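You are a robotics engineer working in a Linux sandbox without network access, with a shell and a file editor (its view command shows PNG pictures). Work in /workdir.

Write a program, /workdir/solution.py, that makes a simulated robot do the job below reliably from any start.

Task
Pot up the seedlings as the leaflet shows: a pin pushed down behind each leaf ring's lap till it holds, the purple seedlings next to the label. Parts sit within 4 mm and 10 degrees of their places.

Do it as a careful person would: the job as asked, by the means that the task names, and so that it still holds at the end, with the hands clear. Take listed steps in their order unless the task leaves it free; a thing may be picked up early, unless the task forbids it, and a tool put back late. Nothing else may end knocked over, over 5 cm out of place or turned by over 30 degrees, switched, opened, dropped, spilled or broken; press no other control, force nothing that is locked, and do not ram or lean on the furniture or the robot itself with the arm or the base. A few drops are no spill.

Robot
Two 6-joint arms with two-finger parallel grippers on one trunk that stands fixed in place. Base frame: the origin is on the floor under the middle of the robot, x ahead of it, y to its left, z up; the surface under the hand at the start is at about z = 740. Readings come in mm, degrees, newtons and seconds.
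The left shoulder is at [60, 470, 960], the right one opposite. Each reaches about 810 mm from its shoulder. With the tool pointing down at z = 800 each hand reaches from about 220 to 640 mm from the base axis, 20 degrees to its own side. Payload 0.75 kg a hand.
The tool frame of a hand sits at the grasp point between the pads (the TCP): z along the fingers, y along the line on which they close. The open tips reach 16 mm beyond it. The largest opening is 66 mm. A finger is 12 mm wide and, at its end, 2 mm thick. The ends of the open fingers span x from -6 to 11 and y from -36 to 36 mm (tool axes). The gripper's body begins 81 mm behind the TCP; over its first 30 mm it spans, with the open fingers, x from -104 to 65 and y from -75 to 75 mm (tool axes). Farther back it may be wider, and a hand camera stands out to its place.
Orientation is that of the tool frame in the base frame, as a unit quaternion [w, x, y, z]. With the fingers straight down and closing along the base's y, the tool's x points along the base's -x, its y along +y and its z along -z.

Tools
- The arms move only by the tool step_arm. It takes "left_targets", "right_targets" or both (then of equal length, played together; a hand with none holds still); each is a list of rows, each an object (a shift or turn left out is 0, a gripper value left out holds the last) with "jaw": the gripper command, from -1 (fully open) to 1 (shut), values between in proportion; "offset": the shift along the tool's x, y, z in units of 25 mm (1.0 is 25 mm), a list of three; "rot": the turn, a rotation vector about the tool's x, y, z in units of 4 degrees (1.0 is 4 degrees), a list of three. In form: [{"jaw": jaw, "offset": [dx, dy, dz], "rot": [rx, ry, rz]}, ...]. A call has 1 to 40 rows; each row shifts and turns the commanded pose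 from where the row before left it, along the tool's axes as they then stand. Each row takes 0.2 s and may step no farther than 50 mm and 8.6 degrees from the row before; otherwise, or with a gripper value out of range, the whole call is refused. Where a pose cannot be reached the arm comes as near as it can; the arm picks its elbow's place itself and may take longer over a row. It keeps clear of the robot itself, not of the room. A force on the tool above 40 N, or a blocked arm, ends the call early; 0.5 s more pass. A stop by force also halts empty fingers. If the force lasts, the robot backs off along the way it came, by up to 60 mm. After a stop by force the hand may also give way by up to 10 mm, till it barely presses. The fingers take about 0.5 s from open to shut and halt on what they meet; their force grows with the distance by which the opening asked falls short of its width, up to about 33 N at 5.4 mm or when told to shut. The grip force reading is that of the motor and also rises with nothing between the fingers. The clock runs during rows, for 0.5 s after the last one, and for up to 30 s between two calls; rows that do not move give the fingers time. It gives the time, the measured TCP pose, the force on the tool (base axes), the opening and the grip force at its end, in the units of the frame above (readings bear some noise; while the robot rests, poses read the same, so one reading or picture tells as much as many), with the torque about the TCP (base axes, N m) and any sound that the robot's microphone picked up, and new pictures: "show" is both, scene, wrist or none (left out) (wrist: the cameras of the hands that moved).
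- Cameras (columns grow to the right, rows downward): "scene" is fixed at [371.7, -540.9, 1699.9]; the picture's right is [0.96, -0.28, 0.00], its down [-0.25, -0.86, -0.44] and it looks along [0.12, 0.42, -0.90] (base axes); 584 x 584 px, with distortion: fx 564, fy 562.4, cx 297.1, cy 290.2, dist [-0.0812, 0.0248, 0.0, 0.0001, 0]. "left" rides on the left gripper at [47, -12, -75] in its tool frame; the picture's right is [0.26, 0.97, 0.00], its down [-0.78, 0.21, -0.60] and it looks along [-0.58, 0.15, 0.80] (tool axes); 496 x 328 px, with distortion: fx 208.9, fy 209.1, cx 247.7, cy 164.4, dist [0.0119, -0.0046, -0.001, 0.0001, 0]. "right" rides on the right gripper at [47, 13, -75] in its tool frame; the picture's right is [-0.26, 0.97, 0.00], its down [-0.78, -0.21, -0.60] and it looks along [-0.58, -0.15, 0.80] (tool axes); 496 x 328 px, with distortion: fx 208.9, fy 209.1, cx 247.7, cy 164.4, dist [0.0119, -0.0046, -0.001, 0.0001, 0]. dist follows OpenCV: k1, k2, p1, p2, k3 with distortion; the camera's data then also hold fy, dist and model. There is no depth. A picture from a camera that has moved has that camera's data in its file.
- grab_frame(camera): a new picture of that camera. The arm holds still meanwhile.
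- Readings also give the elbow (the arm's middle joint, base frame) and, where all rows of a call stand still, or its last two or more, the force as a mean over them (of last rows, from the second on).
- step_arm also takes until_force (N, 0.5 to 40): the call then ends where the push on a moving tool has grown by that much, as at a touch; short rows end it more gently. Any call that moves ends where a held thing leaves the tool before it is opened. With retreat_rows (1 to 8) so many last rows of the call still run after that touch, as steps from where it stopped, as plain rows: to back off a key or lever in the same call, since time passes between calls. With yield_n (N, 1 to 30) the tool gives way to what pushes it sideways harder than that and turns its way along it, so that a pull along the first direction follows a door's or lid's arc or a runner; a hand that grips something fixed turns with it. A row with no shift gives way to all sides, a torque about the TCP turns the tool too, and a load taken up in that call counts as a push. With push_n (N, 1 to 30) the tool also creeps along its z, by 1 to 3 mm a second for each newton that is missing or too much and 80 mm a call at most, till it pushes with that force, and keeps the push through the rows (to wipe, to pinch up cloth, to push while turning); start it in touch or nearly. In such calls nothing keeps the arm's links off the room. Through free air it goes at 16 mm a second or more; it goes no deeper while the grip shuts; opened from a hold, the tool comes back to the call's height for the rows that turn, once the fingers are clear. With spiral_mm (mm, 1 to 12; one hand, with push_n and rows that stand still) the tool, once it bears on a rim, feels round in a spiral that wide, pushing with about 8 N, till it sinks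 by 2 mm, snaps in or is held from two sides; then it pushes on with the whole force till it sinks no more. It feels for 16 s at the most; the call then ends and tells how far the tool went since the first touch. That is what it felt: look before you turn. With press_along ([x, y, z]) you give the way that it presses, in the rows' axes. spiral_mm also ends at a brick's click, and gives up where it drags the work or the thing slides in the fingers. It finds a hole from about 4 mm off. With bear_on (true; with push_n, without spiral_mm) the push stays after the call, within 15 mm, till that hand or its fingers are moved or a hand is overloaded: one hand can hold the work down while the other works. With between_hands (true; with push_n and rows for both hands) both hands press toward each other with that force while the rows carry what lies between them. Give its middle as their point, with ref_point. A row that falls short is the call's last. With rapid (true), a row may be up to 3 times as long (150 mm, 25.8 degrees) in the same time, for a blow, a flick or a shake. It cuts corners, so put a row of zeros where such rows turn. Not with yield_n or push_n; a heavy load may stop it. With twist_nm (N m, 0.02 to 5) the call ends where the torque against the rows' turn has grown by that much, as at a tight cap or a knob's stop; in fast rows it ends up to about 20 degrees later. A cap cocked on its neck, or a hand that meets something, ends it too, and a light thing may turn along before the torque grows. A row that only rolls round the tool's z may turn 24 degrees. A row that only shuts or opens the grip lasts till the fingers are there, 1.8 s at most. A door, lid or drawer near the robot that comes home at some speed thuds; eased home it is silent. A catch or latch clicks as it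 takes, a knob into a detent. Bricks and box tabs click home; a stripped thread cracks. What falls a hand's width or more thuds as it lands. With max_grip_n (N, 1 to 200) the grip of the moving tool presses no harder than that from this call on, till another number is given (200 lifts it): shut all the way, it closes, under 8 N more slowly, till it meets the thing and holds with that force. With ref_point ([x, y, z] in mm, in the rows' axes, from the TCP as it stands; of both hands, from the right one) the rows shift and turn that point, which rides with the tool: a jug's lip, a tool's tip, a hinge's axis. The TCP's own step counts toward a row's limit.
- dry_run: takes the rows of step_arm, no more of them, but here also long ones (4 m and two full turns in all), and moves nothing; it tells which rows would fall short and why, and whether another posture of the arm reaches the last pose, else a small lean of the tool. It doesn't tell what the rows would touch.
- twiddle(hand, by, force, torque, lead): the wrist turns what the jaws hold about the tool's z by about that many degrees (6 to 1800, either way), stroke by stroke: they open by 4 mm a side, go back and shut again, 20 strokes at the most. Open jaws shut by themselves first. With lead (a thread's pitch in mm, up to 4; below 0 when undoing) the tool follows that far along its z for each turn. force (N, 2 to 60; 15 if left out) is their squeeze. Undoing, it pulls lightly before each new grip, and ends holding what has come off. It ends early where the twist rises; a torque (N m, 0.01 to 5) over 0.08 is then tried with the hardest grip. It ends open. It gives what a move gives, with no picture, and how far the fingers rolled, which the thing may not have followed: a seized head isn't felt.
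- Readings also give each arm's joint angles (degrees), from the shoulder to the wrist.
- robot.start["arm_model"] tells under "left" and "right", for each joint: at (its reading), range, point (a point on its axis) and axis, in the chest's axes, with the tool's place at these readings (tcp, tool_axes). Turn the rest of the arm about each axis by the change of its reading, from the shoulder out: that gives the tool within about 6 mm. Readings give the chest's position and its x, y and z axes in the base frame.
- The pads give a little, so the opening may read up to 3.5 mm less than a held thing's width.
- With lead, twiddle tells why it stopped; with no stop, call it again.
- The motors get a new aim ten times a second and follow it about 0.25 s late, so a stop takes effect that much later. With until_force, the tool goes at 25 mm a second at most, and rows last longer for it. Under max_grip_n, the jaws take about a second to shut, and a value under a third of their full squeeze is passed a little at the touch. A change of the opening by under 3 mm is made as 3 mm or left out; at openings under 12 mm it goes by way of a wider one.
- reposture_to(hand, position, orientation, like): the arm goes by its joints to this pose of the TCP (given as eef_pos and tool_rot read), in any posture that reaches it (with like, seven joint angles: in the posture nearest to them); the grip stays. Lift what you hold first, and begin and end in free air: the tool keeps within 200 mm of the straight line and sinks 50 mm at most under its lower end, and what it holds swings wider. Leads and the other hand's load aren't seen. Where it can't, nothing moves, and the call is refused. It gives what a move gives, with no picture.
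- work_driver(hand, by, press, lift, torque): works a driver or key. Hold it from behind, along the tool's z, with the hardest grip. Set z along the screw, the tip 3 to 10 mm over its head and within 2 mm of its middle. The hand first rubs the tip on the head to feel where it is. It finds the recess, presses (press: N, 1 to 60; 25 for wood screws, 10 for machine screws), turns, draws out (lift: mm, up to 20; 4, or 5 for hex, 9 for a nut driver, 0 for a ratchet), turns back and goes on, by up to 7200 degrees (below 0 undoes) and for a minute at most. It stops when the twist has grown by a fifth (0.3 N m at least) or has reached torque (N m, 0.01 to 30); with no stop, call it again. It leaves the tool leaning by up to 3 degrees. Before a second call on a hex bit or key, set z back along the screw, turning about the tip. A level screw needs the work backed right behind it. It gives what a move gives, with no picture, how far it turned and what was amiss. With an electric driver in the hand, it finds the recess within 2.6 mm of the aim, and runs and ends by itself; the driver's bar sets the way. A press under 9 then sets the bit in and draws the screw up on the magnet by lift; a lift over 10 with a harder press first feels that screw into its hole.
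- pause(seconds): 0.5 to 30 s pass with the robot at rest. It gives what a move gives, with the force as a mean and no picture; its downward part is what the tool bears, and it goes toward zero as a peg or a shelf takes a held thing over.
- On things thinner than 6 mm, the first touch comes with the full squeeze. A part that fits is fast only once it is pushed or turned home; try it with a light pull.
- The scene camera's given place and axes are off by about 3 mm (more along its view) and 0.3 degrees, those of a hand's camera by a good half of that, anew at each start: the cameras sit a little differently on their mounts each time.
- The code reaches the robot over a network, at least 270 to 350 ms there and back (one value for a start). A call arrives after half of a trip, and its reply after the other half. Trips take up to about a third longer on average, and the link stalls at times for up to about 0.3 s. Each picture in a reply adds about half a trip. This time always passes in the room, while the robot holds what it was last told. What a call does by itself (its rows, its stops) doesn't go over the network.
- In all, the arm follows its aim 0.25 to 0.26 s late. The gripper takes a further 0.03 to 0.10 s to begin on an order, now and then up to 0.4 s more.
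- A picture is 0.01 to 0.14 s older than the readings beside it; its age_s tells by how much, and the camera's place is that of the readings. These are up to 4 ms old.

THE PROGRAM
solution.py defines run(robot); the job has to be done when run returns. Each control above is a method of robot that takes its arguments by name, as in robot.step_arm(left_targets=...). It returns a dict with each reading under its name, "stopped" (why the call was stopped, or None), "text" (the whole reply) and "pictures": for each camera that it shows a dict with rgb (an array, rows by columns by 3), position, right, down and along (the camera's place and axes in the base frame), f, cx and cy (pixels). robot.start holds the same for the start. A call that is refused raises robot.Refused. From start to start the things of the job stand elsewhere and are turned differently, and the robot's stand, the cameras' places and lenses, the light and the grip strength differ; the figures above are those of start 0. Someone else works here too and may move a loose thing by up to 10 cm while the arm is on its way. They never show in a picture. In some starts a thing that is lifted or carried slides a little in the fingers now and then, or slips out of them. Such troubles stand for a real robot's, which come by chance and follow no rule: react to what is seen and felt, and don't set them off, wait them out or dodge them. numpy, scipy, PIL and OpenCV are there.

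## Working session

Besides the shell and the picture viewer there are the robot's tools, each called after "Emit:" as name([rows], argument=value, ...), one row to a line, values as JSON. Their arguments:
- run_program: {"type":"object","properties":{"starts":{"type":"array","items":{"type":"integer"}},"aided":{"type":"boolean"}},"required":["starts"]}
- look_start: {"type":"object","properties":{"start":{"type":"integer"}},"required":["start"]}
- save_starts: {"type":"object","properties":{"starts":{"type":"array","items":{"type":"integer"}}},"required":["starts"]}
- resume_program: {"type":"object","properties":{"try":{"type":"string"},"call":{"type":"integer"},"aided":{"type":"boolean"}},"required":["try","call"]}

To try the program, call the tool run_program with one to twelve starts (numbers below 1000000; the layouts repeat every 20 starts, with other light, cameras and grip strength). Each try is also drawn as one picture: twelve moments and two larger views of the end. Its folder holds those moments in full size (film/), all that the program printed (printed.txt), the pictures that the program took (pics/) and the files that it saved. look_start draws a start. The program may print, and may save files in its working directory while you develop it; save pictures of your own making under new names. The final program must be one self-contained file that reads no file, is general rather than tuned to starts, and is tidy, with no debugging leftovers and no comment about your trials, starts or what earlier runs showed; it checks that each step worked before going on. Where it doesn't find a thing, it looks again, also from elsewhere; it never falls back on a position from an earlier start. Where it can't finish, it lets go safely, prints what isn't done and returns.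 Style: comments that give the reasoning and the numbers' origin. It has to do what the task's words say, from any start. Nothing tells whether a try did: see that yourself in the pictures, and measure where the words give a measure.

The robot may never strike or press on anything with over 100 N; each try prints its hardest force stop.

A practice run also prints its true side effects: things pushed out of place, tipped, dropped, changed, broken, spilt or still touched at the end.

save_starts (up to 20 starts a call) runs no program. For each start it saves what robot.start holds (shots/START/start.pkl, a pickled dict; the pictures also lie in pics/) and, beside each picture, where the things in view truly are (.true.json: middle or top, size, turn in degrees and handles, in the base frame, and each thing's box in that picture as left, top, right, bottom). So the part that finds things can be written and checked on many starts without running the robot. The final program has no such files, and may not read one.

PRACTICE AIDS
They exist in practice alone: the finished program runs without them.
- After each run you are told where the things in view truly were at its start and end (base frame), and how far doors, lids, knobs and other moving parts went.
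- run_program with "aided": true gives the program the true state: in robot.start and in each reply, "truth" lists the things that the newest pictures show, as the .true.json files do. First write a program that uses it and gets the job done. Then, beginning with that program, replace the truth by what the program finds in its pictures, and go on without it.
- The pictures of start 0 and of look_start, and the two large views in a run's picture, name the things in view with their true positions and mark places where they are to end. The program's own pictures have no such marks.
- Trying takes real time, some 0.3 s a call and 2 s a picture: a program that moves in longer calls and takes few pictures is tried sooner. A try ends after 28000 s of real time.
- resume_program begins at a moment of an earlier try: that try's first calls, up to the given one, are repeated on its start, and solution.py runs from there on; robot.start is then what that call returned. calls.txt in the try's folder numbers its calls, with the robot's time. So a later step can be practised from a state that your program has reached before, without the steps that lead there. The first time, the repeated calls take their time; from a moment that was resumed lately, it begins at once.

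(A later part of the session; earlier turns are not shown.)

```bash
cd /workdir && cat src/s3_view.py src/s4_tray.py
```

```text
# ---------------------------------------------------------------------------
# Pictures, and fitting known outlines to them
# ---------------------------------------------------------------------------
# Outline of the finger on the tool's +y side when fully open, in the tool frame: a point
# on its back, the two corners of its end and a point on its inner edge.
FINGER = np.array([[12.1, 44.25, -5.0], [8.9, 33.1, 14.5], [-0.65, 32.5, 13.1], [-10.6, 35.3, -15.0]])
# Its root, generously, for masking it out of pictures.
FINGER_ROOT = np.array([[22.0, 80.0, -40.0], [-22.0, 34.0, -55.0], [22.0, 33.0, -45.0], [-22.0, 90.0, -55.0]])


def camera_axes(picture):
    u, _, vt = np.linalg.svd(np.c_[picture["right"], picture["down"], picture["along"]])
    return u @ vt


def sample(image, pixels):
    return map_coordinates(image, [pixels[..., 1], pixels[..., 0]], order=1, mode="nearest")


class View:
    """A hand camera's picture, with the pose of the hand that took it."""

    def __init__(self, arm):
        picture = arm.reply["pictures"][arm.side]
        self.arm, self.joints, self.width = arm, arm.joints, arm.width
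        self.rgb = cv2.GaussianBlur(np.asarray(picture["rgb"], np.float32), (0, 0), 0.6)
        self.focal = np.array([picture["f"], picture["fy"]])
        self.centre = np.array([picture["cx"], picture["cy"]])
        self.distortion = np.array(picture["dist"], float)
        self.correct()
        # Measures in per cent of the brightness, so that exposure does not matter. Colour is
        # divided by the neighbourhood's brightness: a pixel's own would shift the edges.
        red, green, blue = np.moveaxis(self.rgb, 2, 0)
        grey = self.rgb.mean(2)
        around = (cv2.GaussianBlur(grey, (0, 0), 6) + 25) / 100
        self.light = grey / around
        self.greenness = cv2.GaussianBlur(green - red, (0, 0), 0.7) / around
        self.warmth = cv2.GaussianBlur(red - blue, (0, 0), 0.5) / around
        self.free = np.zeros(self.light.shape, np.float32)
        self.free[3:-3, 3:-3] = 1
        for sign in (-1, 1):
            finger = (np.r_[FINGER, FINGER_ROOT] - [0, (OPEN - self.width) / 2, 0]) * [1, sign, 1]
            self.hide(self.from_tool(finger), 4)
        self.fingers = self.free == 0

    def correct(self):
        """Place the camera by what is now known of the arm."""
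        self.tool_place, self.tool_axes = self.arm.pose_at(self.joints)
        self.eye = self.from_tool(self.arm.mount)
        self.axes = self.tool_axes @ self.arm.mount_axes

    def from_tool(self, points):
        return self.tool_place + np.asarray(points, float) @ self.tool_axes.T

    def to_tool(self, points):
        return (np.asarray(points, float) - self.tool_place) @ self.tool_axes

    def project(self, points):
        local = (np.asarray(points, float) - self.eye) @ self.axes
        flat = np.clip(local[..., :2] / np.maximum(local[..., 2:], 1.0), -20, 20)
        x, y = flat[..., 0], flat[..., 1]
        r = np.minimum(x * x + y * y, 3.0)  # the lens model holds inside the picture only
        k1, k2, p1, p2, k3 = self.distortion
        gain = 1 + r * (k1 + r * (k2 + r * k3))
        return np.stack([x * gain + 2 * p1 * x * y + p2 * (r + 2 * x * x),
                         y * gain + p1 * (r + 2 * y * y) + 2 * p2 * x * y], -1) * self.focal + self.centre

    def pixels_per_mm(self, point):
        return self.focal[0] / max((point - self.eye) @ self.axes[:, 2], 1.0)

    def read(self, image, points):
        return sample(image, self.project(points))

    def ray(self, pixels):
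        pixels = np.asarray(pixels, float)
        matrix = np.array([[self.focal[0], 0, self.centre[0]], [0, self.focal[1], self.centre[1]], [0, 0, 1]])
        flat = cv2.undistortPoints(pixels.reshape(-1, 1, 2), matrix, self.distortion)[:, 0]
        return unit(np.c_[flat, np.ones(len(flat))] @ self.axes.T).reshape(pixels.shape[:-1] + (3,))

    def on_level(self, pixels, z):
        ray = self.ray(pixels)
        return self.eye + ray * (z - self.eye[2]) / np.minimum(ray[..., 2:], -1e-3)

    def silhouette(self, points, margin=0):
        """Mask of the convex body that the points span."""
        mask = np.zeros(self.light.shape, np.uint8)
        hull = cv2.convexHull(np.round(self.project(points)).astype(np.int32))
        cv2.fillConvexPoly(mask, hull, 1)
        if margin:
            cv2.polylines(mask, [hull], True, 1, 2 * margin)
        return mask > 0

    def hide(self, points, margin=2):
        """Leave a body that is in the way out of all that is measured from now on."""
        self.free[self.silhouette(points, margin)] = 0

    def grey(self, image):
        """What a colour measure reads on grey in this light: the fingers are grey."""
        return float(np.median(image[self.fingers]))

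    def leaf(self):
        """1 where the picture has the warm green of leaves; the mat's green is bluish."""
        red, green, blue = np.moveaxis(self.balanced(), 2, 0)
        return ((green > 1.04 * red) & (green > 1.2 * blue) & (red > blue)).astype(np.float32)

    def balanced(self):
        """The picture without the camera's colour cast."""
        cast = np.array([np.median(self.rgb[..., c][self.fingers] / self.rgb[self.fingers].mean(1).clip(1))
                         for c in range(3)])
        return self.rgb / cast

    def sees(self, points):
        return self.read(self.free, points) > 0.99

    def plan(self, image, centre, z, half, cell):
        """An image as seen from straight above on the level z; rows run along x."""
        steps = np.arange(-half, half + cell / 2, cell)
        x, y = np.meshgrid(centre[0] + steps, centre[1] + steps, indexing="ij")
        grid = np.stack([x, y, np.full_like(x, z)], -1)
        pixels = self.project(grid).astype(np.float32)
        seen = cv2.remap(self.free, pixels, None, cv2.INTER_NEAREST, borderValue=0) > 0
        return cv2.remap(image, pixels, None, cv2.INTER_LINEAR), seen, grid


class Curve:
    """Points along an edge or line of a model, and what it looks like in a picture.

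    kind "line": brighter than both sides; "rise" / "fall": the image rises / falls
    toward the right of the way that the points run in the picture; "edge": either.
    """

    def __init__(self, points, image, kind, least, weight=1.0, masked=True, half_width=1.6):
        self.points, self.image, self.kind = points, image, kind
        self.least, self.weight, self.masked, self.half_width = least, weight, masked, half_width

    def response(self, pixels, normals):
        def across(offset):
            return sample(self.image, pixels + offset * normals)
        if self.kind == "line":
            return across(0) - (across(-self.half_width) + across(self.half_width)) / 2
        step = across(0.9) - across(-0.9)
        return {"rise": step, "fall": -step, "edge": np.abs(step)}[self.kind]

    def normals(self, view):
        pixels = view.project(self.points)
        return pixels, unit(np.gradient(pixels, axis=0))[:, ::-1] * [-1, 1]

    def search(self, view, reach):
        """For each point: the best match across the curve, the normal, seen?, matched?"""
        pixels, normals = self.normals(view)
        offsets = np.arange(-reach, reach + 0.01, 0.25)
        profile = self.response(pixels[:, None] + normals[:, None] * offsets[:, None], normals[:, None])
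        best = profile.argmax(1)
        inner = np.clip(best, 1, len(offsets) - 2)
        a, b, c = (profile[np.arange(len(best)), inner + d] for d in (-1, 0, 1))
        found = pixels + normals * (offsets[inner] + 0.125 * np.clip((a - c) / (a - 2 * b + c - 1e-6), -2, 2))[:, None]
        seen = view.sees(self.points) if self.masked else np.ones(len(best), bool)
        matched = seen & (b > self.least) & (best == inner)
        return found, normals, seen, matched


class Fit:
    """Parameters of a model that make its curves lie on the picture's edges.

    `model(values)` gives the curves. Each round looks for them a little less far around
    the present guess and solves by robust least squares; `spread` says how far each
    value may be expected to lie from its first guess. `share` is the part of the
    visible points that ended on an edge, `scatter` each value's standard error.
    """

    def __init__(self, view, model, guess, spread, reaches, start=None):
        guess, spread = np.array(guess, float), np.array(spread, float)
        values = guess if start is None else start
        self.tool_place, self.tool_axes = view.tool_place, view.tool_axes

        def project(v):
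            points = np.concatenate([curve.points for curve in model(v)])
            return view.project(points)

        for reach in reaches:
            curves = model(values)
            found, normals, seen, matched = (np.concatenate(part) for part in zip(
                *(curve.search(view, reach) for curve in curves)))
            trust = matched * np.concatenate([np.full(len(c.points), c.weight) for c in curves])
            here = project(values)
            slopes = np.array([((project(values + d) - here) * normals).sum(1) / 0.02
                               for d in np.eye(len(values)) * 0.02]).T
            miss, change = ((found - here) * normals).sum(1), np.zeros(len(values))
            # Neighbouring points err alike, so each counts as if good to 0.7 px only.
            scale = max(0.35, reach / 4)
            for _ in range(6):
                weights = trust / (1 + ((miss - slopes @ change) / scale) ** 2) / (2 * scale) ** 2
                normal = slopes.T @ (slopes * weights[:, None]) + np.diag(spread ** -2.0)
                change = np.linalg.solve(normal, slopes.T @ (weights * miss) + (guess - values) / spread ** 2)
            values = values + change
        self.values, self.curves = values, model(values)
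        self.scatter = np.sqrt(np.diag(np.linalg.inv(normal)))
        self.miss = miss - slopes @ change
        self.hit, self.seen = matched & (np.abs(self.miss) < 0.8), seen
        self.share = self.hit.sum() / max(seen.sum(), 1)

    def share_of(self, first, last=None):
        """Hit and seen points of some of the curves."""
        ends = np.cumsum([0] + [len(curve.points) for curve in self.curves])
        part = slice(ends[first], ends[first + 1 if last is None else last])
        return self.hit[part].sum() / max(self.seen[part].sum(), 1), int(self.seen[part].sum())


def shifted(curves, pivot, lift, tilt_x, tilt_y):
    """Curves of a model that is raised and tilted about a point."""
    axes = turn([tilt_x, tilt_y, 0])
    for curve in curves:
        curve.points = (curve.points - pivot) @ axes.T + pivot + lift * UP
    return curves


def peaks(score, count, gap):
    """Indices of the highest places of a map, at least `gap` cells apart."""
    score = np.nan_to_num(score, nan=-1e9)
    top = (score == maximum_filter(score, gap)) & (score > -1e9)
    return sorted(zip(*np.nonzero(top)), key=lambda index: -score[index])[:count]


def local_mean(image, seen, kernel, least):
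    """Mean of the seen cells under a kernel; NaN where under `least` of them are seen."""
    kernel, seen = kernel.astype(np.float32) / kernel.sum(), seen.astype(np.float32)
    total, part = (cv2.filter2D(a, -1, kernel, borderType=cv2.BORDER_CONSTANT) for a in (image * seen, seen))
    return np.where(part > least, total / np.maximum(part, 1e-6), np.nan)


def strength(view, curves, most=2):
    """How well curves lie on their edges as they stand, for choosing among first guesses."""
    total = 0.0
    for curve in curves:
        seen = view.sees(curve.points) if curve.masked else 1
        total += (np.clip(curve.response(*curve.normals(view)) / curve.least, 0, most) * seen).sum() * curve.weight
    return total


def calibrate_mount(arm, views):
    """Find where the camera really sits from the outline of the open fingers.

    It is off by a few millimetres, more than a pin allows. The fingers may be darker or
    brighter than the ground, but only they keep their colour from view to view.
    """
    view = views[0]
    change = np.hypot(np.std([v.warmth for v in views], 0), np.std([v.greenness for v in views], 0))

    def model(offset):
        return [Curve(view.from_tool(line(a, b, count) * [1, sign, 1] - offset), change,
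                      "rise" if sign > 0 else "fall", 2.5, masked=False)
                for sign in (-1, 1) for a, b, count in zip(FINGER, FINGER[1:], (24, 8, 24))]

    guesses = itertools.product(np.arange(-5, 5.1), np.arange(-5, 5.1), np.arange(-7.5, 7.6, 2.5))
    guess = max(guesses, key=lambda offset: strength(view, model(np.array(offset))))
    fit = Fit(view, model, guess, [3, 3, 3], (3, 2.5, 2))
    if fit.share < 0.7:
        raise Trouble(f"the {arm.side} camera does not show the fingers clearly")
    arm.mount = arm.mount + fit.values
    for view in views:
        view.correct()
    return fit


# ---------------------------------------------------------------------------
# The tray. Its frame: x along the rows, y from the front toward the label.
# The sizes of all things were measured in hand camera pictures.
# ---------------------------------------------------------------------------
TABLE = 740.0
FLOOR = TABLE + 8  # the tray's plate and both boards are this high
COLLAR = FLOOR + 10
TRAY_HALF = np.array([115.0, 90.0])
SOCKETS = np.array([[x, y, 0.0] for y in (25, -45) for x in (70, 0, -70)])  # label's row first
SLOT = np.array([0.0, 75.0, TABLE + 34])


def corners(pose, z=0.0):
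    return placed([[*TRAY_HALF * s, z] for s in ((1, 1), (-1, 1), (-1, -1), (1, -1))], pose)


def arc(centre, radius, middle, half, count):
    a = np.radians(middle + np.linspace(-half, half, count))
    return np.asarray(centre, float) + radius * np.c_[np.cos(a), np.sin(a), 0 * a]


def tray_curves(view, values):
    """The plate's outline on the green mat, and the tops of the collars' dark walls."""
    curves, outline = [], corners(values[:3])
    for a, b in zip(outline, np.roll(outline, -1, 0)):
        side_seen = np.cross(b - a, view.eye - a)[2] < 0
        curves.append(Curve(line(a, b, 50) + UP * (TABLE if side_seen else FLOOR), view.greenness, "rise", 3))
    for socket in placed(SOCKETS, values[:3]):
        near = bearing(view.eye - socket)
        curves.append(Curve(arc(at(socket, COLLAR), 23.75, near, 70, 12), view.light, "fall", 4))
        curves.append(Curve(arc(at(socket, COLLAR - 2.2), 20.1, near + 180, 70, 12), view.light, "rise", 4))
    return shifted(curves, at(values, FLOOR), *values[3:])


def fit_tray(view, pose, rough=False, lift=0.0):
    """Values: x, y, yaw, and how far the tray seems raised and tilted. None if it isn't there.

    `rough` allows for an arm that is not calibrated yet.
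    """
    level = [15, 4, 4] if rough else [1.5, 0.4, 0.4]
    fit = Fit(view, lambda v: tray_curves(view, v)[:4], [*pose, 0, 0, 0], [15, 15, 5, *level],
              (20, 14, 8, 4) if rough else (10, 6, 4), np.array([*pose, lift, 0, 0]))
    fit = Fit(view, lambda v: tray_curves(view, v), [*pose, 0, 0, 0], [30, 30, 10, *level], (5, 3, 2, 2), fit.values)
    (outline, outline_seen), (collars, collars_seen) = fit.share_of(0, 4), fit.share_of(4, 16)
    good = outline > 0.5 and outline_seen > 25 and (collars > 0.5 or collars_seen < 10 and not rough)
    return fit if good and fit.scatter[:2].max() < 1.5 else None


def search_tray(view, rough=False):
    """Look all over a picture for a grey rectangle of the tray's size with green round it."""
    cell, yaws, fits = 5.0, np.arange(0, 180, 5), []
    x, y = np.meshgrid(*[np.arange(-34, 35) * cell] * 2, indexing="ij")
    for lift in (0, -25, 25) if rough else (0,):  # a camera that is tilted sees it too large or small
        green, seen, grid = view.plan(view.greenness - view.grey(view.greenness), (470, 40), FLOOR + lift, 350, cell)
        scores = []
        for c, s, _ in map(heading, yaws):
            outside = np.maximum(np.abs(c * x + s * y) - TRAY_HALF[0], np.abs(c * y - s * x) - TRAY_HALF[1])
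            scores.append(local_mean(np.clip(green, 0, 30), seen, (outside > 3) & (outside < 22), 0.3)
                          - local_mean(np.minimum(np.abs(green), 30), seen, outside < -3, 0.4))
        fits += [fit_tray(view, (*grid[i, j, :2], yaws[k] - flip), rough, lift)
                 for k, i, j in peaks(np.array(scores), 3, 7) for flip in (0, 180)]
    return max(filter(None, fits), key=lambda fit: fit.hit.sum(), default=None)


def calibrate(arm, sightings, tray=None):
    """Fit the joints' offsets to (view, fit) pairs of the resting tray; returns its pose.

    With `tray` given, that pose is taken as known, which ties this arm to the other one.
    """
    measured = []  # the hand's pose in the tray's frame
    for view, fit in sightings:
        x, y, yaw, lift, tilt_x, tilt_y = fit.values
        axes = turn([tilt_x, tilt_y, 0]) @ about_z(yaw)
        measured.append((view.joints, axes.T @ (fit.tool_place - [x, y, FLOOR + lift]), axes.T @ fit.tool_axes))
    first = sightings[-1][1].values[:3] if tray is None else tray

    def misses(v):
        error, pose = v[:9], v[9:]
        parts = []
        for joints, place, axes in measured:
            true_place, true_axes = arm.pose_at(joints, error)
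            parts += [(placed(place, pose) + FLOOR * UP - true_place) / 0.6,
                      turn_of(about_z(pose[2]) @ axes @ true_axes.T) / 0.15]
        # As the robot's description says, the readings are some degrees off but only some
        # millimetres at the tips.
        parts += [error / [1.5, 0.5, 0.7, 4, 2, 3, 20, 20, 20],
                  (arm.pose_at(joints, error)[0] - arm.forward(joints)[0]) / 8,
                  (pose - first) / (100 if tray is None else 0.1)]
        return np.concatenate(parts)

    solution = least_squares(misses, np.r_[arm.error, first], loss="soft_l1", f_scale=1.5)
    arm.error = solution.x[:9]
    for view, _ in sightings:
        view.correct()
    return solution.x[9:], np.abs(solution.fun[:6 * len(measured)]).reshape(-1, 6).max(1)


class Mat:
    """Map of the mat as far as the boards leave it free. The tray is kept on it, and so on the table."""

    CELL = 3.0

    def __init__(self, views, tray):
        mat = wood = looks = 0
        for view in views:
            green, seen, self.grid = view.plan(view.greenness - view.grey(view.greenness), tray, TABLE, 330, self.CELL)
            warm = view.plan(view.warmth - view.grey(view.warmth), tray, TABLE, 330, self.CELL)[0]
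            mat = mat + (seen & (green > 12) & (warm < 0))  # leaves are a warmer green
            wood, looks = wood + (seen & (green < -5) & (warm > 15)), looks + seen
        mat, wood = (cv2.morphologyEx((votes > 0.45 * looks).astype(np.uint8), cv2.MORPH_OPEN, np.ones((size, size)))
                     for votes, size in ((mat, 3), (wood, 7)))
        # Only the green patches that reach up to the tray are mat; it goes on under the tray.
        labels = cv2.connectedComponents(mat)[1]
        beside = (np.abs((self.grid - at(tray, TABLE)) @ about_z(tray[2]))[..., :2] < TRAY_HALF + 25).all(-1)
        cells = cv2.findNonZero(np.isin(labels, labels[beside & (mat > 0)]).astype(np.uint8))
        if cells is None or len(cells) * self.CELL ** 2 < 30000:
            raise Trouble("the mat under the tray is not seen")
        free = cv2.fillConvexPoly(np.zeros_like(mat), cv2.convexHull(cells), 1) * (1 - wood)
        self.room_map = cv2.distanceTransform(free, cv2.DIST_L2, 5) * self.CELL

    def room(self, points):
        """How far points are from the mat's edge or a board."""
        return sample(self.room_map, (np.asarray(points)[..., :2] - self.grid[0, 0, :2])[..., ::-1] / self.CELL)

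    def places(self, least):
        return self.grid[self.room_map >= least]
```

```bash
cd /workdir && cat src/s5_ring.py src/s6_pin.py src/s8_job.py
```

```text
# ---------------------------------------------------------------------------
# Leaf rings. A ring's frame lies in the middle of its rim, the lap toward -y.
# ---------------------------------------------------------------------------
RING_RADIUS, RING_HEIGHT = 19.0, 34.0
SEAT = COLLAR - 4  # what stands in a collar rests at this height
RIM = FLOOR + RING_HEIGHT  # on the board
POCKET = np.array([0.0, -21.2, 0.0])  # middle of the gap behind the lap
RING_IN_HAND = np.array([3.5, 0.0, 0.0])  # the tips reach 15 mm down its wall, and stay above the collar
RING_GAP = 34.8  # opening that holds it with about 1.5 N; squashed by 6 mm, the leaf stays bent
RING_CARRY = 838.0  # height of the TCP at which a held ring clears other rings and pins
RIM_LINE = circle((0, 0, 0), 17.75, 60)  # the pale cut edge of the leaf
LAP_ANGLES = np.linspace(-17, 17, 13)
LAP_LINE = np.array([(18.2 + 5.1 * np.cos(np.radians(90 * a / 24)) ** 2) * heading(a - 90) for a in LAP_ANGLES])


def fit_ring(view, guess, spread, reaches=(8, 5, 3), lap_known=False, gripped=False):
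    """Fit the rim, then find the lap on it. Returns the ring's Body, or None.

    The Body's `lap` tells whether the lap was seen; if not, its yaw is the guess's.
    """
    def shaped(points, values):
        ring, across = guess.moved(values), view.tool_axes[:, 1]
        return ring.point(points) - np.outer(points @ ring.axes.T @ across, across) * values[6] / (2 * RING_RADIUS)

    def rim(values):
        return [Curve(shaped(RIM_LINE, values), view.light, "line", 5)]

    def lap(values):
        return [Curve(shaped(LAP_LINE, values), view.light, "line", 4)]

    # The last value says by how much the fingers squash the ring.
    squash, doubt = (2 * RING_RADIUS - 0.5 - view.width, 1.0) if gripped else (0.0, 0.01)
    fit = Fit(view, rim, np.r_[np.zeros(6), squash], [*spread, 0.01, doubt], reaches)
    if fit.share < 0.7 or fit.seen.sum() < 18:
        return None
    yaws = np.arange(-24, 25, 2) if lap_known else np.arange(-180, 180, 3)
    start = max((np.r_[fit.values[:5], yaw, fit.values[6]] for yaw in yaws), key=lambda v: strength(view, lap(v), 4))
    both = Fit(view, lambda v: rim(v) + lap(v), np.r_[np.zeros(5), start[5], squash], [*spread, 10, doubt],
               (2, 1.5), start)
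    share, seen = both.share_of(1)
    lap_seen = share > 0.75 and seen >= 8
    ring = guess.moved((both if lap_seen else fit).values)
    ring.lap, ring.fit = lap_seen, both if lap_seen else fit
    return ring


def ring_hull(ring):
    return ring.point(np.r_[circle((0, 0, 0), 20, 16), circle((0, 0, -RING_HEIGHT), 20, 16), LAP_LINE])


def search_rings(view, centre, half):
    """Upright rings round a place: a pale circle of the right size with darker green in it."""
    ridge = view.light - cv2.GaussianBlur(view.light, (0, 0), 1.6)
    ridge, seen, grid = view.plan(np.clip(ridge, 0, 8), centre, RIM, half, 1.0)
    leaf = view.plan(view.leaf(), centre, RIM, half, 1.0)[0]
    radius = np.hypot(*np.meshgrid(*[np.arange(-22, 23)] * 2))
    score = local_mean(ridge, seen, np.abs(radius - 17.75) < 1.3, 0.6) * local_mean(leaf, seen, radius < 21, 0.5)
    rings = []
    for i, j in peaks(score, 9, 25):
        ring = score[i, j] > 0.25 and fit_ring(view, Body(grid[i, j], np.eye(3)), [3, 3, 3, 1, 1], (4, 3, 2))
        if ring and all(apart(ring.place, other.place) > 25 for other in rings):
            rings.append(ring)
    return rings


# ---------------------------------------------------------------------------
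# Pins. A pin's frame lies at its upper end, z up along it.
# ---------------------------------------------------------------------------
PIN_LENGTH, PIN_RADIUS = 40.0, 1.5
PIN_POINT = np.array([0.0, 0.0, -PIN_LENGTH])
PIN_IN_HAND = np.array([3.5, 0.0, 8.0])  # the pads hold its last 7 mm; 10 stay above the ring
PIN_SHOWS = 24.0  # this much of a pin stands out of its holder


def straw(view):
    """High where the picture is pale and orange, as the pins are against wood, tray and leaf."""
    return 0.7 * view.warmth - 0.6 * view.greenness + 0.4 * view.light


def streak(view, image, points, along):
    """By how much the image is higher at points than on both sides of a pin lying `along`."""
    side = 3.2 * unit(np.cross(along, points - view.eye))
    return view.read(image, points) - np.maximum(view.read(image, points + side), view.read(image, points - side))


def pin_score(view, tops, along, shows):
    """How much the picture looks like a pin whose end is at `tops` and that shows that far."""
    def level(image, distances):
        return np.array([np.tanh(streak(view, image, tops - d * along, along) / 25) * 25 for d in distances])

    image, shaft = straw(view), np.linspace(1, shows - 2, 8)
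    score = np.sort(level(image, shaft), 0)[1:].mean(0) - np.maximum(level(image, (-3, -6, -9)), 0).mean(0)
    return np.minimum(score, 3 * level(view.warmth, shaft).mean(0))  # a board's edge is pale, but no warmer


def search_pins(view, centre, half):
    """Pins that stand in their holders: pale upright lines that end at the right height."""
    grid = view.plan(view.light, centre, FLOOR + PIN_LENGTH, half, 1.0)[2]
    # Straight under the camera a pin is only a dot, and far off it is too thin.
    distance = np.linalg.norm(grid - view.eye, axis=-1)
    usable = view.sees(grid) & view.sees(grid - PIN_SHOWS * UP) & (distance < 270)
    usable &= np.linalg.norm((grid - view.eye)[..., :2], axis=-1) > 0.2 * distance
    warm, seen, _ = view.plan(view.warmth - view.grey(view.warmth), centre, FLOOR, half, 1.0)
    green = view.plan(view.greenness - view.grey(view.greenness), centre, FLOOR, half, 1.0)[0]
    usable &= local_mean((warm > 10) & (green < -3), seen, np.ones((21, 21)), 0.5) > 0.8  # on wood
    score = np.full(usable.shape, np.nan)
    score[usable] = pin_score(view, grid[usable], UP, PIN_SHOWS)
    found = []
    for index in peaks(np.where(score > 11, score, np.nan), 12, 31):
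        pin = Body(grid[index], np.eye(3))
        pin.score = score[index]
        found.append(pin)
    return found


# ---------------------------------------------------------------------------
# The job
# ---------------------------------------------------------------------------
CLEAR = 870.0  # from this height of the TCP the empty fingers clear leaves, label and card
WORK_YAW = -180.0  # the tray's label side toward the right arm, its front toward the left
PINCH = np.array([3.0, 0.0, 8.0])  # middle of the pads' lower part, in the tool frame


def view_pose(arm, target, facing, lean, height):
    """A hand pose whose camera sees the target above the fingers, where nothing hides it."""
    axes = attitude(facing, lean)
    eye_height = height + (axes @ arm.mount)[2]
    eye = at(target - heading(facing) * (eye_height - target[2]) * np.tan(np.radians(lean + 16)), eye_height)
    return arm.within_reach(eye - axes @ arm.mount, axes), axes


def look_at(arm, target, twist=0.0, lean=5.0, height=900.0, clear=CLEAR):
    """Take a picture of a place; `twist` turns the hand away from the arm's own direction."""
    target = np.asarray(target, float)
    return arm.travel(*view_pose(arm, target, arm.facing(target) + twist, lean, height), clear, look=True)


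def plan_grip(arm, in_tool, facings, places, most_lean=30):
    """The most upright hold on a thing with which the arm has room at all these places of it.

    `in_tool` is where the thing's origin is to lie in the hand; `facings` are the hand's
    directions in the thing's own frame, the best first.
    """
    for lean in range(0, most_lean + 1, 2):
        for facing in facings:
            held = Body(in_tool, attitude(facing, lean).T)
            if all(arm.slack(*place.raised(up).hand_pose(held)) > 0 for place in places for up in (0, 50)):
                return held
    raise Trouble(f"it is out of the {arm.side} arm's reach")


def park(arm):
    arm.travel(arm.shoulder + [250, 0, 10], DOWN, 930)


class Job:
    def __init__(self, robot):
        self.left, self.right = Arm(robot, "left"), Arm(robot, "right")
        self.tray = self.mat = None
        self.rings = {}  # what sits in the tray, by socket, in the tray's frame
        self.loose_rings, self.loose_pins = [], []

    # -- getting one's bearings --

    def find_tray(self, arm, rough=False):
        """Look for the tray from high up, from one place after another."""
        middle = np.array([470.0, 40.0, FLOOR]) if self.tray is None else at(self.tray, FLOOR)
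        for dx, dy, twist in (0, 0, 0), (0, 0, 40), (-70, 70, -40), (-70, -70, 0), (60, 70, 20), (60, -70, -20):
            view = look_at(arm, middle + [dx, dy, 0], twist, 12, 970)
            fit = search_tray(view, rough)
            if fit:
                return view, fit
        raise Trouble("the tray is not seen")

    def get_bearings(self, arm):
        """Calibrate an arm and its camera on the tray. Returns the pictures taken."""
        side = np.sign(arm.shoulder[1])
        for _ in range(3):
            view, fit = self.find_tray(arm, rough=True)
            tray = fit.values[:3]
            # Each joint's offset shows only if the views differ in that joint.
            views = [view] + [look_at(arm, at(tray, FLOOR), side * twist, lean, height) for twist, lean, height in (
                (-55, 15, 900), (-20, 30, 880), (0, 0, 870), (35, 15, 870), (75, 25, 900), (60, 0, 930))]
            boards = [look_at(arm, at(tray + [-40, side * reach, 0], FLOOR), twist, 0, 960)
                      for reach, twist in ((200, 0), (330, 0))]
            calibrate_mount(arm, views + boards)
            for _ in range(2):  # the second round starts from better guesses
                sightings = []
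                for view in views:
                    view.correct()
                    fit = fit_tray(view, tray, rough=True) or search_tray(view, rough=True)
                    if fit:
                        fit.values[2] = tray[2] + wrap(fit.values[2] - tray[2])
                        sightings.append((view, fit))
                        tray, misses = calibrate(arm, sightings)
            if len(sightings) >= 5 and np.sort(misses)[-2] < 6:
                self.tray = tray
                for view in views + boards:
                    view.correct()
                return views + boards
        raise Trouble(f"the {arm.side} camera's pictures of the tray do not agree")

    def track_tray(self, view):
        """Update the tray's pose from a picture. Returns how far it has moved, or None."""
        for ring in self.rings.values():
            view.hide(ring_hull(self.on_tray(ring)))
        fit = fit_tray(view, self.tray) or search_tray(view)
        if not fit:
            return None
        before, self.tray = self.tray, fit.values[:3]
        return float(np.linalg.norm(corners(self.tray) - corners(before), axis=1).max())

    def on_tray(self, body):
        """A body that is given in the tray's frame, in the base frame."""
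        return Body(placed(body.place, self.tray), about_z(self.tray[2]) @ body.axes)

    def in_tray(self, body):
        back = about_z(-self.tray[2])
        return Body(back @ (body.place - at(self.tray, 0)), back @ body.axes)

    def see_tray(self):
        if self.track_tray(look_at(self.left, at(self.tray, FLOOR), 0, 10, 900)) is None:
            self.tray = self.find_tray(self.left)[1].values[:3]

    # -- step 1: the tray --

    def work_place(self):
        """Where on the mat the left hand reaches all collars, and the right one the slot, most upright."""
        middles, outline = self.mat.places(90), corners((0, 0, WORK_YAW))
        edge = np.concatenate([np.linspace(a, b, 8) for a, b in zip(outline, np.roll(outline, 1, 0))])
        middles = middles[self.mat.room(middles[:, None] + edge).min(1) > 10]
        if not len(middles):
            raise Trouble("there is no room for the tray on the mat")
        sockets = middles[:, None] + placed(SOCKETS, (0, 0, WORK_YAW))
        left = self.left.lean_for(sockets, self.left.facing(middles.mean(0))).max(1)
        right = self.right.lean_for(middles + placed(SLOT, (0, 0, WORK_YAW)), WORK_YAW + 270)
        # Pins want an upright hand more than the label does.
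        effort = np.maximum(left, (right - 12) / 2) + 0.01 * middles[:, 0]
        return np.r_[middles[effort.argmin(), :2], WORK_YAW]

    def drag_tray(self, goals):
        """Slide the tray through some poses, a finger hooked into each of two neighbouring collars.

        A single round collar would twist in the fingers.
        """
        arm = self.left

        def hand_path(between, facing, lean, rows_each):
            poses = [self.tray]
            for goal in goals:
                change = np.r_[(goal - poses[-1])[:2], wrap(goal[2] - poses[-1][2])]
                rows = rows_each * max(np.linalg.norm(change[:2]) / 10, abs(change[2]) / 3)
                poses += list(poses[-1] + np.outer(eased(rows), change))
            turned = [attitude(pose[2] + facing, lean) for pose in poses]
            return [(at(placed(between, pose), FLOOR + 3) - axes @ TIP, axes) for pose, axes in zip(poses, turned)]

        pairs = [((SOCKETS[a] + SOCKETS[b]) / 2, bearing(SOCKETS[a] - SOCKETS[b]) + side)
                 for a, b in ((1, 4), (4, 5), (1, 2), (3, 4), (0, 1), (2, 5)) for side in (90, -90)]
        plan = next(((*pair, lean) for lean in range(0, 40, 4) for pair in pairs
                     if all(arm.slack(*pose) > 1 for pose in hand_path(*pair, lean, 0.1))), None)
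        if plan is None:
            raise Trouble("the tray is out of reach")
        place, axes = hand_path(*plan, 0)[0]
        moved = self.track_tray(arm.travel(place + 55 * UP, axes, CLEAR, look=True))
        if moved is None or moved > 15:
            return
        path = hand_path(*plan, 1)
        arm.move(*path[0], step=8)
        arm.jaws(0, 20, 8)
        if abs(arm.width - 31) < 4:  # the collars' bores are 30 mm apart
            arm.follow([arm.joints_for(*pose) for pose in path[1:]], free=False)
            self.tray = goals[-1]
        arm.jaws(OPEN)

    def fetch_tray(self):
        """Bring the tray within reach. It is turned where the mat has most room."""
        goal = self.work_place()
        roomy = self.mat.places(min(self.mat.room_map.max() - 3, np.hypot(*TRAY_HALF) + 18))
        middle = roomy[np.linalg.norm(roomy[:, :2] - goal[:2], axis=1).argmin(), :2]
        for _ in range(8):
            twist = abs(wrap(goal[2] - self.tray[2]))
            if twist < 7 and apart(goal, self.tray) < 16:
                return
            self.drag_tray([goal] if twist < 15 else [np.r_[middle, self.tray[2]], np.r_[middle, goal[2]]])
            self.see_tray()
        raise Trouble("the tray does not follow the hand")
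```

```bash
cd /workdir && cat src/s9a_rings.py src/s9b_pins.py dev/dbg.py dev/e10.py dev/e8.py dev/off.py dev/mk.sh dev/last.sh dev/t.sh dev/e9.py
```

```text
    # -- step 2: the rings --

    def find_rings(self):
        """Look over the board on the left until it has shown as many rings as are still needed."""
        self.loose_rings = []
        for x, y in (350, 380), (480, 380), (350, 480), (480, 480), (350, 260), (480, 260):
            view = look_at(self.left, (x, y, RIM), 0, 5, 930)
            for ring in search_rings(view, (x + 30, y), 170):
                known = self.loose_rings + [self.on_tray(r) for r in self.rings.values()]
                if all(apart(ring.place, other.place) > 25 for other in known):
                    self.loose_rings.append(ring)
            if len(self.loose_rings) + len(self.rings) >= 6:
                break
        if not self.loose_rings:
            raise Trouble("no ring is seen")

    def take_ring(self, ring, seat):
        """Grip a ring across, the fingers beside its lap. Returns it in the hand's frame."""
        arm = self.left
        ring = Body(ring.place, about_z(ring.yaw))
        for _ in range(4):
            held = plan_grip(arm, RING_IN_HAND, (125, 110, 90, 70, 55), (ring, seat))
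            view = arm.travel(*ring.raised(45).hand_pose(held), RING_CARRY, look=True)
            seen = fit_ring(view, Body(ring.place, about_z(ring.yaw)), [8, 8, 3, 1, 1])
            if not seen:
                raise Trouble("the ring is no longer where it was")
            settled = seen.lap and apart(seen.place, ring.place) < 6 and abs(wrap(seen.yaw - ring.yaw)) < 10
            ring = Body(seen.place, about_z(seen.yaw + 60 * (not seen.lap)))
            if settled:
                break
        else:
            raise Trouble("the ring's lap is not seen")
        place, axes = ring.hand_pose(held)
        arm.move(place + 25 * UP, axes)
        arm.bring(held.place, ring.place, axes, 1.2)
        arm.jaws(RING_GAP, 4, 6)
        return held

    def seat_ring(self, socket):
        arm, seat = self.left, Body(SOCKETS[socket] + (SEAT + RING_HEIGHT) * UP, np.eye(3))
        if not self.loose_rings:
            self.find_rings()
        held = self.take_ring(self.loose_rings.pop(0), self.on_tray(seat))
        above = 34.0
        for _ in range(4):
            view = arm.travel(*self.on_tray(seat).raised(above).hand_pose(held), RING_CARRY * (above > 30), look=True)
            ring = fit_ring(view, held.carried(view), [3, 1.5, 2, 1.5, 1.5], lap_known=True, gripped=True)
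            if not ring:
                raise Trouble("the ring is no longer in the hand")
            held = ring.in_hand(view)
            view.hide(ring_hull(ring))
            moved = self.track_tray(view)
            if moved is None:
                raise Trouble("the tray is no longer where it was")
            if above < 30 and moved < 3:
                break
            above = 34.0 if moved > 10 else 12.0
        goal = self.on_tray(seat)
        axes = goal.hand_pose(held)[1]
        foot = held.point([0, 0, -RING_HEIGHT])
        arm.bring(foot, at(goal.place, COLLAR + 3), axes, step=4.0)
        arm.trim(foot, at(goal.place, COLLAR - 1.5), 0.9)
        arm.jaws(52, rows=3)
        arm.opening = OPEN
        view = arm.move(arm.place + 50 * UP, look=True)
        ring = fit_ring(view, goal, [3, 3, 3, 2, 2], lap_known=True)
        if not ring:
            raise Trouble("the ring is not in its collar")
        self.rings[socket] = self.in_tray(ring)

    # -- step 3: the pins --

    def find_pins(self):
        """Look over the board from the left, so that the row of pins runs across the picture."""
        self.loose_pins = []
        for y, x in itertools.product((270, 350, 210, 430), (400, 520)):
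            view = self.left.travel(*view_pose(self.left, np.array([x, y, RIM]), -70, 5, 875), CLEAR, look=True)
            for pin in search_pins(view, (x, y), 170):
                if all(apart(pin.place, other.place) > 20 for other in self.loose_pins):
                    self.loose_pins.append(pin)
            if self.loose_pins:
                return
        raise Trouble("no pin is seen")

    def take_pin(self, pin, lean):
        arm = self.left
        axes = attitude(arm.facing(pin.place) - 20, lean)
        for _ in range(3):
            view = arm.travel(pin.place + 35 * UP - axes @ PIN_IN_HAND, axes, 830, look=True)
            seen = search_pins(view, pin.place, 30)
            if not seen:
                raise Trouble("the pin is no longer where it was")
            moved, pin = apart(seen[0].place, pin.place), seen[0]
            if moved < 8:
                break
        arm.opening = 16
        arm.bring(PIN_IN_HAND, pin.place, axes, 1.0)
        arm.jaws(0)
        return Body(arm.axes.T @ (pin.place - arm.place), arm.axes.T)
np.set_printoptions(precision=2,suppress=True,linewidth=200)
_dbg=open('dbg.txt','w')
def log(*a): print(*a,file=_dbg,flush=True)
def things(r,key): return [t for t in r['truth'] if key in t['name']]
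def say(a,tag=''):
    log(tag,'t=%.1f'%a.reply['time'],a.side[0],a.place,'F',a.force,'w',a.width,'g',a.reply[a.side+'_grip_force'],'cmd-q',a.command-a.joints,a.reply['stopped'])
import pickle
LOG=[]
_vi=View.__init__
def _view_init(self,arm):
    _vi(self,arm);self.n=len(LOG)
    import inspect
    tag='/'.join(f.function for f in inspect.stack()[2:8] if f.function not in('send','follow','travel','move','look','run','<listcomp>','<module>','wrapper'))
    LOG.append(dict(side=arm.side,tag=tag,reply=arm.reply,error=arm.error.copy(),mount=arm.mount.copy()));log('  view',self.n,tag,'t=%.0f'%arm.reply['time'])
View.__init__=_view_init
def trace(cls,name,show=lambda self,a,r:r):
    f=getattr(cls,name)
    def wrapper(self,*a,**k):
        try: r=f(self,*a,**k)
        except Trouble as e: log(name,'TROUBLE',e);raise
        log(name,show(self,a,r));return r
    setattr(cls,name,wrapper)
_rd=Arm.read
def _read(self,reply):
    _rd(self,reply)
    if reply.get('stopped'): log(' STOP',self.side,reply['stopped'][:90],self.place,self.width,reply[self.side+'_grip_force'])
    for w in ('click','thud','crack','snap'):
        if w in reply.get('text',''):
            i=reply['text'].index(w);log(' SOUND',reply['text'][max(0,i-60):i+60].replace('\n',' '))
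Arm.read=_read
def _pack(o):
    if isinstance(o,(Job,Arm,Mat,Body)): return ('OBJ',type(o).__name__,{k:_pack(v) for k,v in vars(o).items() if k not in('robot','fit','reply','view')})
    if isinstance(o,dict): return {k:_pack(v) for k,v in o.items()}
    if isinstance(o,list): return [_pack(v) for v in o]
    return o
def _unpack(o):
    if isinstance(o,tuple) and len(o)==3 and isinstance(o[0],str) and o[0]=='OBJ':
        x=object.__new__(globals()[o[1]]);vars(x).update({k:_unpack(v) for k,v in o[2].items()});return x
    if isinstance(o,dict): return {k:_unpack(v) for k,v in o.items()}
    if isinstance(o,list): return [_unpack(v) for v in o]
    return o
def checkpoint(j,name,robot):
    t=max(j.left.reply['time'],j.right.reply['time'])
    pickle.dump((_pack(j),t,vars(robot).get('first',robot.start)),open(name+'.state','wb'));log('CHECKPOINT',name,'t=%.1f'%t)
def restore(robot):
    import glob
    best=None
    for f in sorted(glob.glob('/workdir/runs/*/*.state')):
        s=pickle.load(open(f,'rb'))
        if np.abs(s[0][2]['left'][2]['joints']-Arm.__dict__['inverse'](_unpack(s[0][2]['left']),*_pose(robot.start,'left'))).max()<0.6 and abs(s[1]-robot.start['time'])<8 and (best is None or abs(s[1]-robot.start['time'])<=abs(best[1]-robot.start['time'])): best=s;log('state',f)
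    j=_unpack(best[0]);robot.first=best[2]
    for k,v in vars(Job(type('R',(),{'start':best[2]}))).items(): vars(j).setdefault(k,v)
    for a in j.left,j.right:
        for k,v in vars(Arm(type('R',(),{'start':best[2]}),a.side)).items(): vars(a).setdefault(k,v)
        a.robot=robot;a.read(robot.start)
    return j
def _pose(reply,side):
    w,*v=unit(np.array(reply[side+'_tool_rot']));return np.array(reply[side+'_eef_pos']),turn(unit(np.array(v))*2*np.degrees(np.arctan2(np.linalg.norm(v),w)))
def dump(robot): pickle.dump(dict(start=vars(robot).get('first',robot.start),log=LOG),open('log.pkl','wb'))
def B(b): return None if b is None else (b.place.round(1),round(float(b.yaw),1),round(b.tilt,1))
def tru(arm,key,near):
    T=[t for t in arm.reply.get('truth',[]) if key in t['name']]
    if not T: return None
    t=min(T,key=lambda t:apart(t['centre'],near));return (t['centre'],t['yaw'],t['tilt']) if apart(t['centre'],near)<45 else None

trace(Job,'find_pins',lambda s,a,r:[(x.place,x.score) for x in s.loose_pins])
trace(Job,'take_pin',lambda s,a,r:(r.place,r.axes[:,2],s.left.width,s.left.reply['left_grip_force']))
trace(Job,'seat_ring',lambda s,a,r:(B(s.rings[a[0]]),s.left.reply['time']))
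def run(robot):
    j=Job(robot)
    try:
        park(j.right)
        V=j.get_bearings(j.left)
        j.mat=Mat(V,j.tray)
        j.fetch_tray()
        for k in range(3): j.seat_ring(k)
        for k in range(3,6):
            try: j.seat_ring(k)
            except Trouble: j.loose_rings=[];j.left.opening=OPEN;j.seat_ring(k)
        j.see_tray()
        checkpoint(j,'rings',robot)
        a=j.left
        j.find_pins()
        held=j.take_pin(j.loose_pins.pop(0),0)
        a.look();a.move(a.place+50*UP,look=True)
        ring=j.on_tray(j.rings[3]);tip=held.point(PIN_POINT)
        for facing in (0,-25):
            axes=attitude(j.tray[2]+180+facing,0)
            for h in (30,12,4):
                a.travel(ring.point(POCKET)+h*UP-axes@tip,axes,850*(h==30));a.trim(tip,ring.point(POCKET)+h*UP);v=a.look();log(v.n,h,a.point(tip),tru(a,'pin',a.place))
    except Trouble as e: log('TROUBLE',e)
    finally: dump(robot)

def B(b): return None if b is None else (b.place.round(1),round(float(b.yaw),1),round(b.tilt,1))
def tru(arm,key,near):
    T=[t for t in arm.reply.get('truth',[]) if key in t['name']]
    if not T: return None
    t=min(T,key=lambda t:apart(t['centre'],near));return t['centre'],t['yaw'],t['tilt']
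_fr=fit_ring
def fit_ring(view,*a,**k):
    r=_fr(view,*a,**k)
    import inspect
    if inspect.stack()[1].function!='search_rings':
        t=tru(view.arm,'ring',a[0].place)
        if t: t=((np.array(t[0])+about_z(t[1])@[0,2.5,17]).round(1),t[1],t[2])
        log(' fit_ring',view.n,B(r),r and (r.lap,round(r.fit.share,2),r.fit.values[6].round(1),r.in_hand(view).place),'true',t)
    return r
trace(Job,'track_tray',lambda s,a,r:(r,s.tray))
trace(Job,'find_rings',lambda s,a,r:[B(x) for x in s.loose_rings])
trace(Job,'seat_ring',lambda s,a,r:(B(s.rings[a[0]]),s.left.reply['time']))
trace(Arm,'jaws',lambda s,a,r:(a,s.width,s.place,s.reply[s.side+'_grip_force'],s.force))
_mv=Arm.move
def _move(self,*a,**k):
    r=_mv(self,*a,**k)
    if k.get('free')==False: log(' pressed',self.place,'to',a[0],self.force,tru(self,'ring',self.place),self.reply['text'][:0])
    return r
Arm.move=_move
_tr=Arm.trim
def _trim(self,in_tool,target,*a,**k):
    m0=target-self.point(in_tool);t0=self.reply['time'];_tr(self,in_tool,target,*a,**k);log(' trim',m0,'->',target-self.point(in_tool),'%.1fs'%(self.reply['time']-t0))
Arm.trim=_trim
def run(robot):
    j=Job(robot)
    try:
        park(j.right)
        V=j.get_bearings(j.left)
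        j.mat=Mat(V,j.tray)
        j.fetch_tray()
        for k in range(6): j.seat_ring(k)
        j.see_tray()
        a=j.left
        for x,y,tw,h in (350,300,0,900),(450,300,0,900),(550,300,0,900),(400,280,30,860),(500,280,30,860),(400,280,-40,860),(500,280,-40,860):
            look_at(a,(x,y,770),tw,5,h)
    except Trouble as e: log('TROUBLE',e)
    finally: dump(robot)
"""offline helpers: load the source parts and saved views"""
import glob,pickle,json,sys,numpy as np,cv2
open('/workdir/tmp/all.py','w').write(''.join(open(f).read() for f in sorted(glob.glob('/workdir/src/s*.py'))))
exec(compile(open('/workdir/tmp/all.py').read(),'/workdir/tmp/all.py','exec'))
class FakeRobot:
    def __init__(s,start): s.start=pickle.load(open(f'/workdir/shots/{start%20}/start.pkl','rb')) if isinstance(start,int) else start
def truth(start):
    out={}
    for c in('scene','left','right'):
        for t in json.load(open(f'/workdir/shots/{start%20}/pics/000_{c}.true.json'))['things']: out[(t['name'],tuple(t['centre']))]=t
    return list(out.values())
def pic(fn):
    c=json.load(open(fn+'.json'));c['rgb']=cv2.imread(fn+'.png')[...,::-1].copy();c['position']=np.array(c['position']);return c
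def load(arm,fn,width=66): return View(arm,{'pictures':{arm.side:pic(fn)},arm.side+'_width':width})
def draw(view,fit=None,pts=(),sc=2,crop=None,gain=1,text=None,mask=False):
    im=np.clip(view.rgb[...,::-1]*gain,0,255).astype(np.uint8)
    if mask: im[view.free<.5,0]=160
    im=cv2.resize(im,None,fx=sc,fy=sc,interpolation=cv2.INTER_CUBIC)
    def dot(u,col):
        if np.abs(u).max()<3000: cv2.circle(im,(int(round(((u[0]+.5)*sc-.5)*16)),int(round(((u[1]+.5)*sc-.5)*16))),17,col,-1,cv2.LINE_AA,4)
    for f in (fit if isinstance(fit,list) else [fit] if fit else []):
        for u,h,s in zip(view.project(np.concatenate([c.points for c in f.curves])),f.hit,f.seen):
            if s: dot(u,(255,255,0) if h else (0,0,255))
    for P in pts:
        for u in view.project(np.atleast_2d(P)): dot(u,(255,0,255))
    if crop: im=im[int(crop[1]*sc):int(crop[3]*sc),int(crop[0]*sc):int(crop[2]*sc)].copy()
    if text: cv2.putText(im,str(text),(3,14),0,.5,(0,255,255))
    return im
def sheet(ims,cols,fn='/workdir/tmp/a.png'):
    h=max(i.shape[0] for i in ims);w=max(i.shape[1] for i in ims)
    ims=[cv2.copyMakeBorder(i,0,h-i.shape[0],0,w-i.shape[1],0) for i in ims]
    while len(ims)%cols: ims.append(np.zeros_like(ims[0]))
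    cv2.imwrite(fn,np.vstack([np.hstack(ims[i:i+cols]) for i in range(0,len(ims),cols)]))
np.set_printoptions(precision=2,suppress=True,linewidth=170)
def view_of(arm,reply): arm.read(reply);return View(arm)
def views_of(run,side,tag=None):
    d=pickle.load(open(f'/workdir/runs/{run}/log.pkl','rb'));arm=Arm(FakeRobot(d['start']),side)
    L=[l for l in d['log'] if l['side']==side];V=[view_of(arm,l['reply']) for l in L]
    for v,l in zip(V,L): v.log=l
    calibrate_mount(arm,V)
    return arm,[v for v in V if tag in(None,v.log['tag'])]

def calibrated(st,side):
    t=[t for t in truth(st) if 'tray' in t['name']][0];pose=np.array([*t['centre'][:2],t['yaw']])
    arm,V=views_of(f'010_start{st}',side);S=[(v,fit_tray(v,pose,True)) for v in V if v.log['tag']=='tray']
    calibrate(arm,[s for s in S if s[1]][:7],pose);[v.correct() for v in V];return arm,V

class Run:
    """views of a run with the calibration they had then"""
    def __init__(s,name):
        d=pickle.load(open(glob.glob(f'/workdir/runs/{name}*/log.pkl')[0],'rb'));s.log=d['log'];s.start=d['start'];s.robot=FakeRobot(d['start'])
    def __getitem__(s,n):
        l=s.log[n];arm=Arm(s.robot,l['side']);arm.error=l['error'];arm.mount=l['mount'];v=view_of(arm,l['reply']);v.log=l;v.n=n;return v
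    def tagged(s,tag): return [s[n] for n,l in enumerate(s.log) if tag in l['tag']]
def tr(v,key): return [t for t in v.log['reply'].get('truth',[]) if key in t['name']]
#!/bin/sh
cd /workdir; cat src/s*.py > solution.py; [ -n "$1" ] && cat dev/dbg.py dev/$1.py >> solution.py; python3 -m py_compile solution.py && echo built
#!/bin/sh
# print dbg of the newest run call
cd /workdir; n=$(ls runs | tail -1 | cut -d_ -f1); for d in runs/${n}_*; do echo == $d; grep -v '^  view' $d/dbg.txt | grep -E "${1:-.}" | sed 's/array//g;s/np.float64//g' | cut -c1-${3:-220} | tail -${2:-40}; done
#!/bin/sh
cd /workdir; rm -f tmp/a.png; (echo "exec(open('dev/off.py').read())"; cat) > tmp/t.py; python3 tmp/t.py 2>&1 | tail -${1:-60}
def run(robot):
    a=Arm(robot,'left');r=Arm(robot,'right');park(r)
    def survey(tag):
        for place,facing in (((440,130,850.),-100),((440,130,850.),-40),((440,130,850.),20),((380,420,850.),0),((300,300,950.),-30)):
            a.travel(np.array(place),attitude(facing,0),900);base=a.joints.copy();L=[]
            for s in (1,-1,1,-1,1,-1):
                c0=a.command.copy();c=base+s*np.array([1,1.6,1.2,1,1,1.]);a.send([c0+(c-c0)*k/3 for k in(1,2,3,3)]);L.append(a.command-a.joints)
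            L=np.array(L);log(tag,place,facing,'mid',L.mean(0),'half',(L[::2]-L[1::2]).mean(0)/2)
    survey('first')
    p=np.array([350,300,980.]);rep=robot.reposture_to(hand='left',position=p.tolist(),orientation=[0,0,1,0]);log(rep['text'][:400])
    a.read(rep);a.command=a.inverse(p,DOWN);log(a.command-a.joints);a.middle=BAND_MIDDLE.copy()
    survey('reposture')
    a.travel(p,DOWN,900)
    try: a.send([a.command+[0,2,0,0,0,0]],until_force=0.5)
    except Trouble as e: log(e)
    log(a.reply['text'][:300]);a.middle=BAND_MIDDLE.copy()
    survey('stop')
```

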